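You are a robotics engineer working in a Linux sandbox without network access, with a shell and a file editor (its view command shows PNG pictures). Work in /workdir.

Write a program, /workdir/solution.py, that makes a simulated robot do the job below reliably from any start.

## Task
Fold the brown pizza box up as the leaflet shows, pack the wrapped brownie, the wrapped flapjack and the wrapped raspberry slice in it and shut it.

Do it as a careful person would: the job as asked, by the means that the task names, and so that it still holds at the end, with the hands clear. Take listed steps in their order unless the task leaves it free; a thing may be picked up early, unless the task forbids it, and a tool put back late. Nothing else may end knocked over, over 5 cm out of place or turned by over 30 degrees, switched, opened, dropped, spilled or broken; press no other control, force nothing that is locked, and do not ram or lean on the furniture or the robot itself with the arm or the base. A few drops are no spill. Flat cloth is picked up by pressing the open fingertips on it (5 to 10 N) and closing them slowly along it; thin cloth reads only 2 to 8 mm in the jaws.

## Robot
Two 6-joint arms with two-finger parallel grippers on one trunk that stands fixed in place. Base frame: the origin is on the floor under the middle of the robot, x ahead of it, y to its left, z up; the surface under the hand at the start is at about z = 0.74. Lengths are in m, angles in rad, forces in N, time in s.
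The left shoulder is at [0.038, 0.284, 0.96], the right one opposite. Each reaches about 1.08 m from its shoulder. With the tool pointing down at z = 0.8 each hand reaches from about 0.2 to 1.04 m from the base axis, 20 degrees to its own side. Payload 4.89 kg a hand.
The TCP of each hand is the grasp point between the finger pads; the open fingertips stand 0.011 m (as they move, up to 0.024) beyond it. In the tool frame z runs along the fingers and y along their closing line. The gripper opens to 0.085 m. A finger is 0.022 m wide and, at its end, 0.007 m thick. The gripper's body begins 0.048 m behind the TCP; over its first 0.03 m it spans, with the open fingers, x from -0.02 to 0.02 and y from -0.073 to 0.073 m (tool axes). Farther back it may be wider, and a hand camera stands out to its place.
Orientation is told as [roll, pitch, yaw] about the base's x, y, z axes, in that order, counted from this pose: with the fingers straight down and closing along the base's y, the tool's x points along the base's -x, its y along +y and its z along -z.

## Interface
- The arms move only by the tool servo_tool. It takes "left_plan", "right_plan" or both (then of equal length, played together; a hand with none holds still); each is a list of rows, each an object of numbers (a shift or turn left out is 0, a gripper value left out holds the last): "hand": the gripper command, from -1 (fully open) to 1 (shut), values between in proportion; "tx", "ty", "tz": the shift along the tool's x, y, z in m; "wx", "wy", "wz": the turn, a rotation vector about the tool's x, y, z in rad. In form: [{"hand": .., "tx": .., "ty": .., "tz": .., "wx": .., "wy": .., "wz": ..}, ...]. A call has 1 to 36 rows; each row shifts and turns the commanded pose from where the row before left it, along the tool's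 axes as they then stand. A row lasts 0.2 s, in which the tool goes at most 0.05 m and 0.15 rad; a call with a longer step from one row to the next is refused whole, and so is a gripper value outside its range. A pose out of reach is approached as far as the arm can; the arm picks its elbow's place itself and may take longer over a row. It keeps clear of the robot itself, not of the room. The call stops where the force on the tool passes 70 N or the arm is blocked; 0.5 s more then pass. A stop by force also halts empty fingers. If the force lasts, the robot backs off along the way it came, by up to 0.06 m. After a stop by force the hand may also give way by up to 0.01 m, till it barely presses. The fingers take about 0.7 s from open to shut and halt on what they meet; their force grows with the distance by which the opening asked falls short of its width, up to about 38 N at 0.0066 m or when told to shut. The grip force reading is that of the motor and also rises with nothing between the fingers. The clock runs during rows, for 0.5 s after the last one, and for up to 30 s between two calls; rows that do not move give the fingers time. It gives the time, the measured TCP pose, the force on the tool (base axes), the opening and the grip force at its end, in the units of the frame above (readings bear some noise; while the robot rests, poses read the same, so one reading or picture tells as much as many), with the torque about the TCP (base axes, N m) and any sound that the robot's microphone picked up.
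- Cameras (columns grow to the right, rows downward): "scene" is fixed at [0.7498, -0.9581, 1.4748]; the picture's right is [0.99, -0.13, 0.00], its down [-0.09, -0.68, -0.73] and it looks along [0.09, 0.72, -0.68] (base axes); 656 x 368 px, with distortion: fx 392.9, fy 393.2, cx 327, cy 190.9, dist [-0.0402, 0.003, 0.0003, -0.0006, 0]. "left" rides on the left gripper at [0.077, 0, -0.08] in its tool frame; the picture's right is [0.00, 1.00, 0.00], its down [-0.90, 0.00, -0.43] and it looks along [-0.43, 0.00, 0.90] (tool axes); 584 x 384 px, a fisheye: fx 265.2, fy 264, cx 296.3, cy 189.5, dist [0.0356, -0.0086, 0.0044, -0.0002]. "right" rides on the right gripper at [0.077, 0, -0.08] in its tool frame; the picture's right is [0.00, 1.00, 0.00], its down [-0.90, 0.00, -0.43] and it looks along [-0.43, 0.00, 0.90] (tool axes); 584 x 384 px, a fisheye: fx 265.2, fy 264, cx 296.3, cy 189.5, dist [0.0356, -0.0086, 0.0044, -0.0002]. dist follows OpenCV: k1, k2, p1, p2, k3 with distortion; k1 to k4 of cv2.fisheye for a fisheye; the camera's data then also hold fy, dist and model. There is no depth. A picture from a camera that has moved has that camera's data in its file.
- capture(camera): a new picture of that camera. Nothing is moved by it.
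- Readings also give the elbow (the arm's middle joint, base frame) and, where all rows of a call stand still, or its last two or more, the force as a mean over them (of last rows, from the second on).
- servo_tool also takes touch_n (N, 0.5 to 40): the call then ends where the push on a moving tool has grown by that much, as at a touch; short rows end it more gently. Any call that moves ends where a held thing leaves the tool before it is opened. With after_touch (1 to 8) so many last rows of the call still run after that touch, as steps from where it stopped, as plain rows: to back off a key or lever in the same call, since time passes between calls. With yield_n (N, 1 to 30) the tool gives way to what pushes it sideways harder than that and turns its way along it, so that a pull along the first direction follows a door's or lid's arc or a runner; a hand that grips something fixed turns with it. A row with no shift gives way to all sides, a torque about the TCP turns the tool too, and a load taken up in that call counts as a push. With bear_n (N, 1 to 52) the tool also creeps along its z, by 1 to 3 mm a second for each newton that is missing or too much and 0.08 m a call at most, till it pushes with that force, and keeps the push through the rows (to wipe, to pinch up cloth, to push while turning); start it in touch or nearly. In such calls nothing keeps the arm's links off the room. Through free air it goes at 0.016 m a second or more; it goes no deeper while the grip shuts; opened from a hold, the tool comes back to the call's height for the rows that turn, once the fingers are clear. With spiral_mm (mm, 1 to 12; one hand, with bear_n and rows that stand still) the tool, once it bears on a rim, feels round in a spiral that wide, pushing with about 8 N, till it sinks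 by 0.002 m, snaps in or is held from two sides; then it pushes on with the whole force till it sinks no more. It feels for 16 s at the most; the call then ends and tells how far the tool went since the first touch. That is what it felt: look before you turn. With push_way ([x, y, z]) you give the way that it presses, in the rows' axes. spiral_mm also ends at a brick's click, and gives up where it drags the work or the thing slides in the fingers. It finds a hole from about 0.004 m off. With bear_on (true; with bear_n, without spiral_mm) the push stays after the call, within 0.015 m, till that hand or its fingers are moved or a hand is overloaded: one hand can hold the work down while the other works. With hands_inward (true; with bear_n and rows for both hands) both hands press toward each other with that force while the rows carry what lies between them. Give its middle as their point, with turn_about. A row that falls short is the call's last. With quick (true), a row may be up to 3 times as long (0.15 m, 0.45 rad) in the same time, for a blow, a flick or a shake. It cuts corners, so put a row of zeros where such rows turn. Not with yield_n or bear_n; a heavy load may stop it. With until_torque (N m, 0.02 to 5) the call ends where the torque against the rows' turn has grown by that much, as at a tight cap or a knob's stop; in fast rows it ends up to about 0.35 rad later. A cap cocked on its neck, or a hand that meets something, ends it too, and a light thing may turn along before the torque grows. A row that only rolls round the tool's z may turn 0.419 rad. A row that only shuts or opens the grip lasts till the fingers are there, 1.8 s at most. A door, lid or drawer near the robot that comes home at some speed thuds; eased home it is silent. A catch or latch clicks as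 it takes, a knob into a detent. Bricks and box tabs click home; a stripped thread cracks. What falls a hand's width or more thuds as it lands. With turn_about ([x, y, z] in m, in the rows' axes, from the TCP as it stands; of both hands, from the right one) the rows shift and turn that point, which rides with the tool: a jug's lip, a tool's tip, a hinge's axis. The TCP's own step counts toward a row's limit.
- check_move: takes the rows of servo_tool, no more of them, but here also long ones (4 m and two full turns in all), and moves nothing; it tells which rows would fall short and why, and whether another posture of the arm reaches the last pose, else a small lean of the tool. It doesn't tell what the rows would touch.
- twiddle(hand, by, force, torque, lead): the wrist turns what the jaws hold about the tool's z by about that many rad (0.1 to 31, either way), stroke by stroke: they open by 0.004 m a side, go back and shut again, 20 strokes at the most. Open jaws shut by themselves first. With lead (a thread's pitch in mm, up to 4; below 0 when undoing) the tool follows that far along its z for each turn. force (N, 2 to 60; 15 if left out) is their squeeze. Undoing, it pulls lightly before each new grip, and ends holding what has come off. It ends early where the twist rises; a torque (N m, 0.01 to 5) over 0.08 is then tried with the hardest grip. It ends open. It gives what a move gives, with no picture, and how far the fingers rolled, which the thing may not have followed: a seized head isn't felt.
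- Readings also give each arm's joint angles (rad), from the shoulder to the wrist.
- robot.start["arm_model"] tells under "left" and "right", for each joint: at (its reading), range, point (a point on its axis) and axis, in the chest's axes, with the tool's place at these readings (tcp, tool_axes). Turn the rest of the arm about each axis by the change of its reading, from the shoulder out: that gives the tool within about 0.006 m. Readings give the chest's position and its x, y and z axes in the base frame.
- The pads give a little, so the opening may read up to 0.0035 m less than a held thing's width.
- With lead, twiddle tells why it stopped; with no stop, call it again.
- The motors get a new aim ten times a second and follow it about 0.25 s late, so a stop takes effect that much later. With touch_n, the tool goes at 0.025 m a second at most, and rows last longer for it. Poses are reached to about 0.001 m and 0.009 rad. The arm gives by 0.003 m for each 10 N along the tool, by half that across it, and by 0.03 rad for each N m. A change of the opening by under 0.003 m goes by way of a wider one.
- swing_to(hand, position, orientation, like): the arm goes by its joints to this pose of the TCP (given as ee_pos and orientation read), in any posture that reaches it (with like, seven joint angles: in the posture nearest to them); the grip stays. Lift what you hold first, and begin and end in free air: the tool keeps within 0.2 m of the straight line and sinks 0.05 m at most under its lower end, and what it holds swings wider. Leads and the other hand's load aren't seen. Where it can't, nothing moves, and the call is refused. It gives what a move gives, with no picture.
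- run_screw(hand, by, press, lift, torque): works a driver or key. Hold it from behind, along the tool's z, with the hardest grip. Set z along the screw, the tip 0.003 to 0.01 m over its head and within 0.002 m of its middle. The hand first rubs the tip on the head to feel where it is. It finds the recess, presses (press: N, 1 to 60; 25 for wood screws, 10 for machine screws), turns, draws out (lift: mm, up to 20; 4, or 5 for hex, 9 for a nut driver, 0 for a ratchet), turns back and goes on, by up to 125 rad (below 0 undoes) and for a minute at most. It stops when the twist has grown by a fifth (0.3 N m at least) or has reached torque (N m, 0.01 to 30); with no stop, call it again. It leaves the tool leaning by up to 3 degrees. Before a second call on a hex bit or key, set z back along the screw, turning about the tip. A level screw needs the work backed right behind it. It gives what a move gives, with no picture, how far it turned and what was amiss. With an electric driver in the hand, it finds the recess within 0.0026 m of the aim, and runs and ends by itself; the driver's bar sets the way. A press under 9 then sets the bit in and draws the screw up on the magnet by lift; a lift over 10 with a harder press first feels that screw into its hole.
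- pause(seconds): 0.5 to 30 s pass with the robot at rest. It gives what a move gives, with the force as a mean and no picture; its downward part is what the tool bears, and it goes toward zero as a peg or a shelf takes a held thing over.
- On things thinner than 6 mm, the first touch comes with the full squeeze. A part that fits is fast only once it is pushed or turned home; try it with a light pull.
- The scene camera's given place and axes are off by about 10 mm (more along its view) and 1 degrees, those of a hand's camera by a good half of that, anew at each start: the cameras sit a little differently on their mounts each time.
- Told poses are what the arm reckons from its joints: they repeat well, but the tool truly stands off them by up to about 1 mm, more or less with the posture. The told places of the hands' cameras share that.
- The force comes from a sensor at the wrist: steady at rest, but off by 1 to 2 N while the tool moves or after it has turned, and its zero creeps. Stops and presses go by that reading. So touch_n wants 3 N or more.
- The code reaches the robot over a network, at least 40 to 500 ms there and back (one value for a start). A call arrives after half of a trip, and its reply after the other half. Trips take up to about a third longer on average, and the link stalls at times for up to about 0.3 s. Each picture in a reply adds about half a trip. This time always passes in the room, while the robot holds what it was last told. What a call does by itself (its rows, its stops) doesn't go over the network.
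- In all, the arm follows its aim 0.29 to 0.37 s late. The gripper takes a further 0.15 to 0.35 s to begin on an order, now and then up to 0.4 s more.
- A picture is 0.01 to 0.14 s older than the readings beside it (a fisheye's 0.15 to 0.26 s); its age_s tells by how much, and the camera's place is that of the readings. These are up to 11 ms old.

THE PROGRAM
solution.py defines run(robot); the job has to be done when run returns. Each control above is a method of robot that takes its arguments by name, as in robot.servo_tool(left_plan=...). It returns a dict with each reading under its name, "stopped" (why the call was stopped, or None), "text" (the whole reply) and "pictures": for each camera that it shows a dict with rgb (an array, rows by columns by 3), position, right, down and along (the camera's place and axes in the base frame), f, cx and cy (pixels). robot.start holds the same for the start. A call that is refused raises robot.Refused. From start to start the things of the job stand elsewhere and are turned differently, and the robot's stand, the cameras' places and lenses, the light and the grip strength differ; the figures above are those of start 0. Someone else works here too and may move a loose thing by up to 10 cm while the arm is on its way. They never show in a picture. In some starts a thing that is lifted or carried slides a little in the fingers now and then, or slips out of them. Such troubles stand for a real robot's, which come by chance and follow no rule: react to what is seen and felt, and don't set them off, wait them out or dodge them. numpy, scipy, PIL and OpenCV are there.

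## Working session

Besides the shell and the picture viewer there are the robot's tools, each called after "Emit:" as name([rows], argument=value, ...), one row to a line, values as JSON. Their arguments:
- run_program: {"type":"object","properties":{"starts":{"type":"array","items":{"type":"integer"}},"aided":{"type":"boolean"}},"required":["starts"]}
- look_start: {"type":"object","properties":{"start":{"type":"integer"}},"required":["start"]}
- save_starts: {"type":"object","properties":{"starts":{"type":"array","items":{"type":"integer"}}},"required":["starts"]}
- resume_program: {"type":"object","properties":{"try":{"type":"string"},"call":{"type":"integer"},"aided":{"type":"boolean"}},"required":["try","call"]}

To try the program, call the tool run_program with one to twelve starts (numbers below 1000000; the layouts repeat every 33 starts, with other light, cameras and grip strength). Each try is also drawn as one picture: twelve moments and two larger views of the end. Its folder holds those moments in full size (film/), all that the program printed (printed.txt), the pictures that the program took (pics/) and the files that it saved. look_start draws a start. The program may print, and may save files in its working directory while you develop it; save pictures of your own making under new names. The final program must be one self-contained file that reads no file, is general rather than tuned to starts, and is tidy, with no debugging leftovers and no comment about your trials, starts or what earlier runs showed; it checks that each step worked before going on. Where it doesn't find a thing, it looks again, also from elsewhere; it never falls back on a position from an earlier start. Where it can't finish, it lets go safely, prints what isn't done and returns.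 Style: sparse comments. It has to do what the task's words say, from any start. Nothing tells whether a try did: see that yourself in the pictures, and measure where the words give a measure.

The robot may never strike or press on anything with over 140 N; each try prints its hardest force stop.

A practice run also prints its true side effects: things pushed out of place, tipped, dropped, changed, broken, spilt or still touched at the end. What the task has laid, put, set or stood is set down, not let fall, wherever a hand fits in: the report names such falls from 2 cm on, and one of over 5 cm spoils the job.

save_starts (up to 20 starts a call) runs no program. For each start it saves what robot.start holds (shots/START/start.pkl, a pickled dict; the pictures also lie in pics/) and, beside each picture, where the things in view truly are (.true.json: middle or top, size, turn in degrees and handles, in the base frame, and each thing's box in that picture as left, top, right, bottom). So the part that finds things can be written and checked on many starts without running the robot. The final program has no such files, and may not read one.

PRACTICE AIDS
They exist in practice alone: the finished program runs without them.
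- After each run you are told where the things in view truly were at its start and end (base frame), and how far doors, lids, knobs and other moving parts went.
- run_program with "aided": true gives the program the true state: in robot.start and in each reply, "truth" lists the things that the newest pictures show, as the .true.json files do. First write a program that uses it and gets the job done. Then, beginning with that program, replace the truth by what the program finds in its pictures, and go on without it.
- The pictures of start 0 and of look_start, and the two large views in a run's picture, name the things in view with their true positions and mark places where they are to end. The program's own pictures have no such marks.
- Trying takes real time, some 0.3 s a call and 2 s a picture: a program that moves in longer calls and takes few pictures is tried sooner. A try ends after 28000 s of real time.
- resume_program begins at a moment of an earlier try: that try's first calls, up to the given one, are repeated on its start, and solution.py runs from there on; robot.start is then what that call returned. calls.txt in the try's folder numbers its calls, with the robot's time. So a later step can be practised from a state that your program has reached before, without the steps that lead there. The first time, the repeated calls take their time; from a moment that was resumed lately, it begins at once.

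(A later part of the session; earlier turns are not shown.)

```bash
cd /workdir && cat dev/model.py dev/sight.py dev/scene.py dev/handle.py
```

```text
# The blank in mm, from the middle of its floor: y runs to the front wall, z up from the table.
CARD = 3.0
SIDE_X, END_Y, EAR_Y, WALL, INNER_Y, FRONT_EDGE = 91.5, 96.5, 93.2, 51.1, 154.2, 203.6
LID_BACK, LID_FRONT, WING_X, WING, FLAP = 147.6, 330.6, 87.0, 43.7, 44.7
BAR = np.array([112.0, 40.0, 22.0])
SLOTS = {"brownie": 45.0, "flapjack": -7.0, "raspberry slice": -59.0}
# The least and the most brightness, warmth and redness, as logs relative to the table.
WRAPPERS = {"brownie": ((-3.0, 0.08, 0.02), (-0.3, 1.8, 0.32)),
            "flapjack": ((-1.4, 0.6, -1.1), (0.6, 1.9, -0.26)),
            "raspberry slice": ((-1.2, 0.1, 0.27), (0.6, 1.0, 1.0)),
            "label": ((-0.6, -0.2, -0.1), (0.9, 0.24, 0.1))}


def strip(y0, half0, y1, half1):
    return [(-half0, y0), (half0, y0), (half1, y1), (-half1, y1)]


def layout():
    """Each panel's parent, the way it extends from its hinge, and its outline, which begins on the hinge."""
    panels = {
        "floor": (None, (0, 1), strip(-END_Y, SIDE_X, END_Y, SIDE_X)),
        "front": ("floor", (0, 1), strip(END_Y, SIDE_X, END_Y + WALL, SIDE_X)),
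        "top": ("front", (0, 1), strip(END_Y + WALL, 89.4, INNER_Y, 89.4)),
        "inner": ("top", (0, 1), strip(INNER_Y, 89.4, FRONT_EDGE, 86.3)),
        "back": ("floor", (0, -1), strip(-END_Y, SIDE_X, -LID_BACK, SIDE_X)),
        "lid": ("back", (0, -1), strip(-LID_BACK, 88.5, -LID_FRONT, 88.5)),
        "flap": ("lid", (0, -1), strip(-LID_FRONT, 83.2, -LID_FRONT - FLAP, 71))}
    side = [(SIDE_X, -EAR_Y), (143.1, -EAR_Y), (143.1, EAR_Y), (SIDE_X, EAR_Y)]
    ear = [(93.9, EAR_Y), (141.2, EAR_Y), (141.2, 133), (131, 153.2), (93.9, 153.2)]
    tab = [(33, FRONT_EDGE), (67, FRONT_EDGE), (66, FRONT_EDGE + 3), (34, FRONT_EDGE + 3)]
    wing = [(WING_X, -152.5), (109, -164.5), (WING_X + WING, -200), (WING_X + WING, -309.5), (WING_X, -326)]
    for sx in (-1, 1):
        panels["side", sx] = "floor", (sx, 0), np.multiply(side, (sx, 1))
        panels["tab", sx] = "inner", (0, 1), np.multiply(tab, (sx, 1))
        panels["wing", sx] = "lid", (sx, 0), np.multiply(wing, (sx, 1))
        for sy in (-1, 1):
            panels["ear", sx, sy] = ("side", sx), (0, sy), np.multiply(ear, (sx, sy))
    return {name: (parent, np.array(out, float), np.array(outline, float))
            for name, (parent, out, outline) in panels.items()}


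PANELS = layout()


def grid(low, high, step, z=0.0):
    x, y = np.meshgrid(np.arange(low[0], high[0], step), np.arange(low[1], high[1], step))
    return np.stack([x, y, np.full(x.shape, z, float)], -1)


def patch(low, high, step=6.0):
    """Points all over a rectangle, its rim included."""
    x, y = (np.linspace(a, b, int((b - a) / step) + 2) for a, b in zip(low, high))
    return np.array([(a, b, 0.0) for a in x for b in y])


def folded(name, flat, angles, face=0.0):
    """Where points of a panel lie with the hinges at these angles; face -1 is the outer one, 1 the inner."""
    points = np.column_stack([flat, np.full(len(flat), face * CARD / 2)])
    while name != "floor":
        parent, out, outline = PANELS[name]
        hinge = np.array([*outline[0], 0.0])
        points = hinge + (points - hinge) @ spin(np.radians(angles.get(name, 0.0)) * np.cross([*out, 0.0], UP)).T
        name = parent
    return points + UP * CARD / 2


def card_points(angles):
    """Points all over the box."""
    parts = []
    for name, (_, _, outline) in PANELS.items():
        flat = patch(outline.min(0), outline.max(0))[:, :2]
        inside = [cv2.pointPolygonTest(np.float32(outline), tuple(point), True) > -1 for point in flat]
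        parts.append(folded(name, flat[inside], angles))
    return np.vstack(parts)


def cast(eye, points):
    """Where the lines of sight through the points meet the table."""
    return eye[:2] + (points[:, :2] - eye[:2]) * (eye[2] / np.maximum(eye[2] - points[:, 2:], eye[2] / 4))


def shadow(eye, name, angles):
    return np.vstack([cast(eye, folded(name, PANELS[name][2], angles, face)) for face in (-1, 1)])


def cover(eye, angles, corner, step, shape):
    """A map of the table that the box hides from the eye."""
    hidden = np.zeros(shape, np.uint8)
    for name in PANELS:
        corners = np.int32((shadow(eye, name, angles) - corner) / step * 16)
        cv2.fillConvexPoly(hidden, cv2.convexHull(corners), 1, shift=4)
    return hidden


def rim(name, step):
    """Points round a panel's outline, and the outline's way at each."""
    outline, flat, way = PANELS[name][2], [], []
    for a, b in zip(outline, np.roll(outline, -1, 0)):
        length = np.linalg.norm(b - a)
        for s in np.arange(4, length - 3, step):
            flat.append(a + (b - a) * s / length)
            way.append((b - a) / length)
    return np.array(flat), np.array(way)


def silhouette(eye, angles, doubts):
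    """The box's outline from the eye: points, their tangents, casts on the table, normals there and doubts."""
    parts = []
    for name in PANELS:
        flat, way = rim(name, 7)
        middle = folded(name, flat, angles)
        tangent, half = folded(name, flat + way, angles) - middle, folded(name, flat, angles, 1) - middle
        shade = cast(eye, middle)
        normal = (cast(eye, middle + tangent) - shade) @ [[0, 1], [-1, 0]]
        normal /= np.linalg.norm(normal, axis=1, keepdims=True) + 1e-9
        normal *= np.sign(np.sum(normal * (shade - shadow(eye, name, angles).mean(0)), 1, keepdims=True))
        points = middle + half * np.sign(np.sum(normal * (cast(eye, middle + half) - shade), 1, keepdims=True))
        doubt = np.where(middle[:, 2] < 0.7 * eye[2], 0.0, np.inf)
        for hinge, by in doubts.items():
            moved = folded(name, flat, {**angles, hinge: angles.get(hinge, 0.0) + by})
            doubt = np.hypot(doubt, np.sum(normal * (cast(eye, moved) - shade), 1))
        parts.append((points, tangent, cast(eye, points), normal, doubt))
    points, tangent, shade, normal, doubt = map(np.concatenate, zip(*parts))
    hidden, free = cover(eye, angles, -700, 1.0, (1400, 1400)), doubt < 8
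    for off in (2.5, 7):
        column, row = np.clip(np.int32(shade + off * normal + 700.5), 0, 1399).T
        free &= hidden[row, column] == 0
    return points[free], tangent[free], shade[free], normal[free], doubt[free]


class Table:
    """The table's height, the x of its near edge and the y of its left end."""

    def __init__(self):
        self.height, self.near, self.end = 0.74, 0.0, 1.0

    def inset(self, points):
        """How far in mm the points keep from the edges."""
        return np.minimum(points[..., 0] - self.near, self.end - points[..., 1]) / MM


class Camera:
    """What is learnt of a hand's camera: how far it sits off its told place (mm, degrees) and the table's colour."""

    def __init__(self):
        self.mount, self.white = np.zeros(6), None


def tones_of(rgb):
    red, green, blue = np.moveaxis(rgb + 1e-3, -1, 0)
    return np.log(np.stack([(red + green + blue) / 3, red / green, green / blue], -1))


def warmth_of(tones):
    return tones[..., 1] + tones[..., 2]


def likeness(tones, name):
    (low, high), traits = WRAPPERS[name], cv2.blur(tones, (3, 3)) @ [[1, 0, 0], [0, 1, 1], [0, 1, -1]]
    return np.clip(0.5 + np.min(np.minimum(traits - low, high - traits) / [0.2, 0.08, 0.04], -1), 0, 1)


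class View:
    """A hand camera's picture. Its tones (brightness, red to green, green to blue) are logs relative to the table."""

    def __init__(self, picture, camera, table):
        self.picture, self.camera, self.table = picture, camera, table
        self.rgb = picture["rgb"].astype(np.float32) + 2
        spots = grid((0.68, -0.6), (0.92, 0.35), 0.005, table.height)
        if camera.white is None:
            tones = self.plan(spots).reshape(-1, 3)
            tones = tones[tones[:, 0] > np.percentile(tones[:, 0], 90) - 0.5]
            light, red, green = np.median(tones[warmth_of(tones) < np.percentile(warmth_of(tones), 10) + 0.1], 0)
            colour = np.exp([red, 0, -green])
            camera.white = colour / colour.mean() * np.exp(light)
        self.rgb /= camera.white
        tones = self.plan(spots)
        grey = tones[(np.abs(warmth_of(tones)) < 0.1) & (tones[..., 0] > -0.7), 0]
        if len(grey) > 100:
            self.rgb /= np.exp(np.median(grey))

    def eye(self, mount=None):
        mount = self.camera.mount if mount is None else mount
        axes = np.array([self.picture[key] for key in ("right", "down", "along")])
        return self.picture["position"] + MM * mount[:3] @ axes, spin(np.radians(mount[3:])) @ axes

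    def pixels(self, points, mount=None):
        eye, axes = self.eye(mount)
        lens, rays = self.picture, (points - eye) @ axes.T
        radius = np.linalg.norm(rays[..., :2], axis=-1, keepdims=True) + 1e-12
        angle = np.minimum(np.arctan2(radius, rays[..., 2:]), 1.5)
        bent = angle * np.polyval([*lens["dist"][3::-1], 1.0], angle ** 2)
        return rays[..., :2] / radius * bent * [lens["f"], lens["fy"]] + [lens["cx"], lens["cy"]]

    def crossing(self, points, ahead):
        """The pixels of points on an edge, and the way across it there."""
        at = self.pixels(points)
        across = (self.pixels(ahead) - at) @ [[0, 1], [-1, 0]]
        return at, across / (np.linalg.norm(across, axis=1, keepdims=True) + 1e-9)

    def read(self, pixels):
        return cv2.remap(self.rgb, pixels.astype(np.float32), None, cv2.INTER_LINEAR)

    def plan(self, points):
        """The tones at a grid of points."""
        return tones_of(self.read(self.pixels(points)))

    def card(self, points):
        """1 for card and -1 for none at a grid of points; 0 where it is too dark, or may be the floor."""
        tones = self.plan(points)
        card = np.clip((warmth_of(tones) - 0.24) / 0.15, -1, self.table.inset(points) > 5)
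        return card * (tones[..., 0] > -0.9)


def response(evidence, points, weights, heading, step):
    """The weighted sum of a map over a pattern of points (mm), for each place of the pattern."""
    cells = np.round(points[:, :2] @ spin(UP * np.radians(heading))[:2, :2].T * MM / step).astype(int)
    size = np.abs(cells).max(initial=1)
    kernel = np.zeros((2 * size + 1, 2 * size + 1), np.float32)
    np.add.at(kernel, (cells[:, 1] + size, cells[:, 0] + size), weights)
    return cv2.filter2D(evidence.astype(np.float32), -1, kernel, borderType=cv2.BORDER_CONSTANT)


def table_edges(view):
    """The x of the table's near edge and the y of its left end."""
    def strongest(cells):
        smooth = cv2.blur(view.plan(cells), (5, 1))
        jump = np.abs(np.roll(smooth, 3, 1) - np.roll(smooth, -3, 1)) @ [0.3, 1, 1]
        clear = (np.abs(np.roll(smooth, -4, 1)) @ [0.1, 1, 1] < 0.12) & (np.roll(smooth, 4, 1)[..., 0] > -2)
        return cells[0, 8 + np.argmax(np.median(jump * clear, 0)[8:-8])]

    near = strongest(grid((0.48, 0.0), (0.76, 0.34), 0.002, view.table.height))[0]
    cells = grid((near + 0.01, 0.28), (near + 0.3, 0.64), 0.002, view.table.height)
    return near, strongest(cells.transpose(1, 0, 2)[:, ::-1])[1]


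def search_box(views, near, angles, doubts, reach, turn):
    """The pose within that reach (m) and turn of a guess at which card lies inside the outline and table outside."""
    step = 0.005
    cells = grid(near.origin - reach - 0.42, near.origin + reach + 0.42, step, near.origin[2])
    inside = np.abs(cells - near.origin).max(-1) < reach
    layers = []
    for view in views:
        _, _, shade, normal, _ = silhouette(near.local(view.eye()[0]), angles, doubts)
        layers.append((view.card(cells), np.vstack([shade - 9 * normal, shade + 9 * normal]),
                       np.repeat([1.0, -1.0], len(shade))))
    best = -np.inf, near
    for heading in near.heading + np.arange(-turn, turn + 1, 3):
        score = np.where(inside, sum(response(*layer, heading, step) for layer in layers), -np.inf)
        if score.max() > best[0]:
            x, y, z = cells.reshape(-1, 3)[score.argmax()]
            best = score.max(), Frame(x, y, wrap(heading), z)
    return best[1]


def trace(view, box, angles, doubts, reach):
    """Looks for the card's edge within reach (mm) of the expected outline; also gives the normals where none is."""
    points, tangent, shade, normal, doubt = silhouette(box.local(view.eye()[0]), angles, doubts)
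    at, across = view.crossing(box.world(points), box.world(points + tangent))
    scale = np.sum(across * (view.pixels(box.world(np.pad(shade + normal, ((0, 0), (0, 1))))) - at), 1)
    across, scale = across * np.sign(scale)[:, None], np.abs(scale)
    offsets = np.arange(-32, 33)
    rgb = view.read(at[:, None] + offsets[:, None] * across[:, None])
    step = cv2.filter2D(rgb[..., 0] - rgb[..., 2], -1, np.float32([[1, 2, 2, 0, -2, -2, -1]]) / 5)
    tones = tones_of(cv2.blur(rgb, (3, 1)))
    inner, outer = np.roll(tones, 4, 1), np.roll(tones, -4, 1)
    lit = (inner[..., 0] > -1.3) & (outer[..., 0] > -0.9) & (scale > 0.15)[:, None]
    edge = (np.abs(warmth_of(inner) - 0.52) < 0.27) & (warmth_of(inner - outer) > 0.2)
    near = np.abs(offsets) <= np.clip((reach + 2 * doubt) * scale, 2, 26)[:, None]
    peak = (step >= np.roll(step, 1, 1)) & (step > np.roll(step, -1, 1))
    strength = step * (near & lit & peak & edge)
    rows, best = np.arange(len(at)), strength.argmax(1)
    before, top, after = (step[rows, np.clip(best + i, 0, 64)] for i in (-1, 0, 1))
    shift = offsets[best] + 0.6 + 0.5 * (before - after) / np.minimum(before - 2 * top + after, -1e-6)
    found = strength.max(1) > 0.04
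    parts = points, at + shift[:, None] * across, across, np.hypot(0.6, (0.6 + doubt) * scale), normal
    plain = view.table.inset(box.world(np.pad(shade + 6 * normal, ((0, 0), (0, 1))))) > 3
    return [part[found] for part in parts], normal[lit[:, 32] & plain & ~found]


def fit_box(views, box, angles, doubts, reaches=(10, 4, 2.5), cameras=()):
    """Refines the box's pose and the mounts of these cameras.
    Also gives the matched share of the outline, lengthwise or crosswise, whichever is less, and the pose's spread."""
    def moved(values):
        return Frame(*(box.origin[:2] + MM * values[:2]), box.heading + values[2], box.origin[2])

    def misses(values):
        frame, mounts = moved(values), dict(zip(cameras, values[3:].reshape(-1, 6)))
        errors = [np.sum((view.pixels(frame.world(points), mounts.get(view.camera)) - target) * across, 1) / spread
                  for view, ((points, target, across, spread, _), _) in zip(views, traces)]
        return np.concatenate(errors + [values / slack])

    slack = np.array([50, 50, 20] + [5, 5, 12, 0.6, 0.6, 0.6] * len(cameras))
    for reach in reaches:
        traces = [trace(view, box, angles, doubts, reach) for view in views]
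        start = np.concatenate([np.zeros(3)] + [camera.mount for camera in cameras])
        fit = least_squares(misses, start, loss="cauchy", f_scale=max(1.0, reach / 3))
        box = moved(fit.x)
        for camera, mount in zip(cameras, fit.x[3:].reshape(-1, 6)):
< truncated lines 302-496 >
...x(views, self.box, {}, {}, (10, 5, 2.5, 2.5), cameras)[0]
        if min(fit_box([view], self.box, {}, {}, (3,))[1] for view in (views[0], views[-2])) < 0.5:
            raise Trouble("the blank has moved")
        self.table.near, self.table.end = table_edges(views[1])


SHOULDER = np.array([0.06, 0.42])
REACH = 0.885
BAR_POINTS = patch(-BAR[:2] / 2, BAR[:2] / 2)
GRIP_HEIGHT = 10.0
# Card creeps under dragging fingers, so they go this much farther.
CREEP = 1.18


def stretch(point):
    """How far out the left arm has to reach."""
    return np.linalg.norm(np.asarray(point)[..., :2] - SHOULDER, axis=-1)


def clearance(tree, points):
    """The least distance in mm from each set of points to those in the tree."""
    return np.minimum(tree.query(points[..., :2], distance_upper_bound=0.06)[0], 0.06).min(-1) / MM


class Handling:
    """Moves the bars with the left hand and slides the box with both."""

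    def __init__(self, scene):
        self.scene, self.arms = scene, scene.arms
        self.swept = []

    def obstacles(self, name, poses=(), above=-1.0):
        """The other bars, and what is over that height of the box as it stands and at these poses."""
        scene = self.scene
        card = card_points(scene.angles)
        parts = [bar.world(BAR_POINTS) for other, bar in scene.bars.items() if other != name]
        parts += [pose.world(card[card[:, 2] > above]) for pose in [scene.box, *poses]]
        return cKDTree(np.vstack(parts + [np.zeros(3)])[:, :2])

    def carry_height(self):
        return 70.0 if self.scene.angles else 38.0

    def best_grasp(self, name):
        """Where along the bar, and how far open, the fingers have most room; None if they have none."""
        bar, tree, best = self.scene.bars[name], self.obstacles(name, above=6), (1.5, None)
        for along in (0, -14, 14, -28, 28):
            for gap in (64, 56, 50):
                finger = patch((along - 11, gap / 2), (along + 11, gap / 2 + 9), 4)
                room = clearance(tree, bar.world(np.vstack([finger, finger * [1, -1, 1]])))
                score = min(room, (gap - BAR[1]) / 2) - 0.1 * abs(along)
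                if score > best[0] and stretch(bar.world((along, 0, 0))) < REACH:
                    best = score, (along, gap)
        return best[1]

    def draw(self, name):
        """Press on a bar and slide it to where it can be gripped."""
        scene, arms = self.scene, self.arms
        bar, tree = scene.bars[name], self.obstacles(name)
        points, best = bar.world(BAR_POINTS), (-np.inf, None)
        for bearing in range(0, 360, 10):
            steps = np.outer(np.arange(0.01, 0.36, 0.01), [*unit(bearing), 0])
            moved = points + steps[:, None]
            room = np.minimum(clearance(tree, moved), scene.table.inset(moved).min(-1))
            tight = np.cumsum(np.maximum(10 - room, 0))
            beyond = np.maximum(stretch(bar.origin + steps) - REACH + 0.03, 0) / MM
            score = np.minimum(room, 25) - 0.5 * tight - beyond - 0.06 * np.linalg.norm(steps, axis=1) / MM
            if score.max() > best[0]:
                best = score.max(), steps[score.argmax()]
        spots = bar.world([(-30, 0, BAR[2]), (0, 0, BAR[2]), (30, 0, BAR[2])])
        spot = spots[np.argmin(stretch(spots) if stretch(bar.origin) > 1.0 else [1, 0, 1])]
        lean = np.interp(stretch(spot), [0.87, 0.97, 1.0, 1.03, 1.05], [0, 20, 30, 40, 46])
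        inward = direction(SHOULDER - spot[:2]) % 360
        corner = 11 * np.array([*-unit(inward) * unit(lean)[0] * min(lean / 10, 1), unit(lean)[1]])
        pose = lambda z: Frame(*spot[:2], 0, spot[2]).pose(corner + UP * z, inward, lean * unit(inward))
        arms.travel("left", pose(45 if scene.angles else 25), scene.air(110))
        if abs(arms.lower("left", pose(-10), 6) - 10) < 8:
            place, axes = arms.aim["left"]
            arms.bear("left", 10, [(place, axes, None)] * 3 + [(place + best[1], axes, None)], step=0.01)
        arms.rise("left", scene.air(110))
        arms.settle("left")
        scene.go("left", *(bar.origin + best[1])[:2] - [0.03, 0], 0.2, (-12, 0))
        if not scene.spot(scene.look("left")[0], [name]):
            scene.find_bars([name])

    def pick(self, name):
        scene, arms = self.scene, self.arms
        for _ in range(8):
            bar, grasp = scene.bars[name], self.best_grasp(name)
            if grasp is None:
                self.draw(name)
                continue
            turn = 180 + wrap(bar.heading, 180) - bar.heading
            arms.travel("left", bar.pose((grasp[0], 0, 85), turn, gap=grasp[1]), scene.air(110))
            view = scene.look("left")[0]
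            if not scene.spot(view, [name], bar.origin):
                scene.find_bars([name])
                continue
            scene.spot(view, set(scene.bars) - {name, *scene.packed}, bar.origin)
            grasp = self.best_grasp(name)
            if grasp is None or bar.apart(scene.bars[name]) > 20:
                continue
            bar, (along, gap) = scene.bars[name], grasp
            turn = bearings(arms.aim["left"][1])[0] - bar.heading
            turn = 180 * round(turn / 180)
            base = CARD if self.in_tray(bar) else 0.0
            arms.travel("left", bar.pose((along, 0, 62 if scene.angles else 34), turn, gap=gap), scene.air(50))
            if arms.lower("left", (*bar.pose((along, 0, base + GRIP_HEIGHT), turn, gap=BAR[1])[:2], gap)) < 4:
                arms.grip("left", 33)
                if arms.width("left") < 35:
                    arms.grip("left", 15)
                if 18 < arms.width("left") < 46:
                    scene.held = name, along * round(np.cos(np.radians(turn - 180))), arms.width("left")
                    return
                arms.grip("left", gap)
            arms.rise("left", scene.air(110))
            arms.settle("left")
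        raise Trouble(f"the {name} could not be picked up")

    def in_tray(self, bar):
        return "top" in self.scene.angles and bool(np.all(np.abs(self.scene.box.local(bar.origin)[:2]) < SIDE_X))

    def hand_over(self, place, height):
        """The hand's pose that has the held bar's bottom so high over that place."""
        _, along, width = self.scene.held
        return *place.pose((along, 0, GRIP_HEIGHT + height), 180, gap=width)[:2], None

    def carry(self, place):
        name, _, width = self.scene.held
        pose = self.hand_over(place, self.carry_height())
        self.arms.travel("left", pose, pose[0][2])
        if self.arms.width("left") < width - 3:
            self.scene.held = None
            raise Trouble(f"the {name} slipped out of the fingers")

    def set_down(self, place, gap):
        """Lower the held bar till it stands, and let go."""
        scene, arms = self.scene, self.arms
        name, _, width = scene.held
        short = arms.lower("left", self.hand_over(place, -4), 6) - 4
        if arms.width("left") < width - 3:
            scene.held = None
            raise Trouble(f"the {name} slipped out of the fingers")
        if short > 16:
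            arms.rise("left", self.hand_over(place, self.carry_height())[0][2])
            raise Trouble(f"something is in the way of the {name}")
        arms.grip("left", gap)
        scene.held, scene.bars[name] = None, place
        arms.rise("left", scene.air(110))
        arms.settle("left")

    def put_aside(self):
        """Set the held bar down on a free spot of the table."""
        table, name = self.scene.table, self.scene.held[0]
        tree, best = self.obstacles(name, self.swept), (-np.inf, None)
        spots = grid((table.near + 0.03, 0.0), (0.96, table.end - 0.02), 0.01, table.height).reshape(-1, 3)
        spots = spots[stretch(spots) < REACH - 0.02]
        way = np.linalg.norm((spots - self.arms.pose("left")[0])[:, :2], axis=1) / MM
        for heading in (0, -45, 45, -90):
            points = spots[:, None] + Frame(0, 0, heading, 0).world(patch(-BAR[:2] / 2, BAR[:2] / 2, 12))
            room = np.minimum(np.minimum(clearance(tree, points) - 10, table.inset(points).min(-1)), 25)
            score = room - 0.01 * way + 0.02 * (spots[:, 1] - spots[:, 0]) / MM
            if score.max() > best[0]:
                best = score.max(), Frame(*spots[score.argmax(), :2], heading, table.height)
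        self.carry(best[1])
        self.set_down(best[1], 56)

    def legs(self, goal):
        """The box's poses on its way there. A big turn swings the lid over the robot's side, where there is room,
        with the lid's hinge kept on the table: hanging over, it would catch on the edge."""
        box, near = self.scene.box, self.scene.table.near
        goal = Frame(*goal.origin[:2], box.heading + 270 - (box.heading - 90) % 360, goal.origin[2])
        if abs(goal.heading - box.heading) < 60:
            return [box, goal]
        pivot = near + 0.205, np.interp(near, [0.58, 0.68], [-0.14, 0.0])
        before, after = (Frame(*pivot, pose.heading, goal.origin[2]) for pose in (box, goal))
        return [box, before, after, goal] if box.apart(before) > 22 else [box, after, goal]

    def clear(self, legs):
        """Move the bars out of the way of the box and of the fingers round it; tells whether any was."""
        scene, card, moved = self.scene, card_points(self.scene.angles), False
        self.swept = [a.toward(b, u) for a, b in zip(legs, legs[1:])
                      for u in np.linspace(0, 1, 2 + int(a.apart(b) / 25 + abs(a.heading - b.heading) / 8))]
        trees = [cKDTree(pose.world(card)[:, :2]) for pose in self.swept]
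        loose = [name for name, bar in scene.bars.items() if not self.in_tray(bar)]
        for name in sorted(loose, key=lambda name: stretch(scene.bars[name].origin)):
            room = [clearance(tree, scene.bars[name].world(BAR_POINTS)) for tree in trees]
            if room[-1] < 22 or min(room) < min(10, room[0] - 1):
                scene.park("right")
                self.pick(name)
                self.put_aside()
                moved = True
        return moved

    def presses(self, path):
        """Where the hands can press well inside the flat card all along the path: both far apart, or else one."""
        scene, card = self.scene, card_points(self.scene.angles)
        spots, ring = grid((-110, -330), (111, 180), 22, CARD).reshape(-1, 3), 28 * unit(np.arange(0, 360, 30)).T
        spots = spots[cKDTree(card[card[:, 2] < CARD, :2]).query(spots[:, None, :2] + ring)[0].max(1) < 5]
        tracks = np.stack([pose.world(spots) for pose in path], 1)
        free = (clearance(self.obstacles(None, above=8), tracks[:, :1]) > 28) & (scene.table.inset(tracks).min(1) > 10)
        free &= np.linalg.norm(tracks[:, -1] - tracks[:, 0], axis=1) < 0.14
        left, right = (np.flatnonzero(free & (stretch(tracks * [1, side, 1]).max(1) < 0.895)) for side in (1, -1))
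        cost = 0.1 * np.linalg.norm(spots, axis=1)
        apart = (tracks[left, None, :, 1] - tracks[right, :, 1]).min(-1) / MM
        if apart.max(initial=0) > 110:
            score = np.where(apart > 110, np.minimum(apart, 460) - cost[left, None] - cost[right], -np.inf)
            i, j = np.unravel_index(score.argmax(), score.shape)
            return {"right": spots[right[j]], "left": spots[left[i]]}
        options = [(cost[i], hand, i) for hand, ones in zip(HANDS, (left, right)) for i in ones]
        if not options:
            raise Trouble("no flat card can be reached")
        _, hand, i = min(options)
        return {hand: spots[i]}

    def stage(self, goal):
        """As much of the way as both hands can take the box in one go, and where they press for it."""
        box = self.scene.box
        way = box.apart(goal) + 2.5 * abs(goal.heading - box.heading)
        for share in np.array([1.0, 0.6, 0.3, 1.0]) * 110 / max(way, 110):
            spots = self.presses([box.toward(goal, u) for u in np.linspace(0, CREEP * share, 7)])
            if len(spots) > 1:
                break
        return box.toward(goal, share), spots

    def slide(self, goal):
        """Press on the card with the shut fingers and take it toward that pose."""
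        scene, arms = self.scene, self.arms
        goal, spots = self.stage(goal)

        def tips(hand, box, z):
            spot, side = Frame(*box.world(spots[hand])[:2], 0, box.origin[2]), OUTWARD[hand]
            return spot.pose((0, 0, z), 180 - 90 * side, (0, 15 * side))

        scene.part()
        for hand in spots:
            arms.travel(hand, tips(hand, scene.box, 110), scene.air(110))
        scene.check(20)
        start, low = scene.box, {}
        goal.heading = start.heading + wrap(goal.heading - start.heading)
        for hand in spots:
            arms.follow(hand, [tips(hand, start, 25)])
            low[hand] = arms.lower(hand, tips(hand, start, 0), 5) - 5
            if low[hand] > 5:
                raise Trouble("something is in the way on the box")
        path = [start.toward(goal, CREEP * u) for u in [0, 0, 0, *np.linspace(0, 1, 28), 1, 1]]
        arms.together({hand: [*(tips(hand, box, low[hand]) for box in path), tips(hand, path[-1], 20)]
                       for hand in spots})
        for hand in spots:
            arms.rise(hand, scene.air(110))
        scene.box = Frame(*goal.origin[:2], wrap((goal if len(spots) > 1 else start).heading), goal.origin[2])

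    def arrange(self, y):
        """Bring the box square before the robot, at that y, with room round it."""
        scene = self.scene
        goal = Frame(np.clip(scene.table.near + 0.078, 0.735, 0.755), y, 0, scene.table.height)
        stalls = 0
        for rounds in range(20):
            was, askew = scene.box, abs(scene.box.heading)
            placed = (was.apart(goal) < 22 and was.origin[0] + 0.0025 * askew < 0.778
                      and askew < (4 if rounds and not stalls else 6.5))
            legs = [was] * 2 if placed else self.legs(goal)
            cleared = self.clear(legs)
            if not cleared:
                if placed:
                    return
                self.slide(legs[1])
            scene.find_box()
            stalls += not cleared and was.moved(scene.box) < 5
            if stalls > 2:
                break
        raise Trouble("the box could not be moved into place")

    def pack(self, name):
        scene = self.scene
        scene.watch("right", -200)
        self.pick(name)
        slot = lambda: scene.box.shifted(0, SLOTS[name], CARD)
        self.carry(slot())
        scene.check(30)
        self.carry(slot())
        self.set_down(slot(), 47)
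        self.arms.travel("left", scene.box.pose((0, SLOTS[name], 130), 180, gap=OPEN), scene.air(110))
        if not scene.spot(scene.look("left")[0], [name], scene.box.origin):
            raise Trouble(f"the {name} is not seen in the tray")
        x, y, _ = np.abs(slot().local(scene.bars[name].world(BAR_POINTS))).max(0) - BAR / 2
        if x > 22 or y > 9:
            raise Trouble(f"the {name} lies askew")
        scene.packed.append(name)
```

```bash
cd /workdir && cp solution.py sol_056.py
```

```text
(no output)
```

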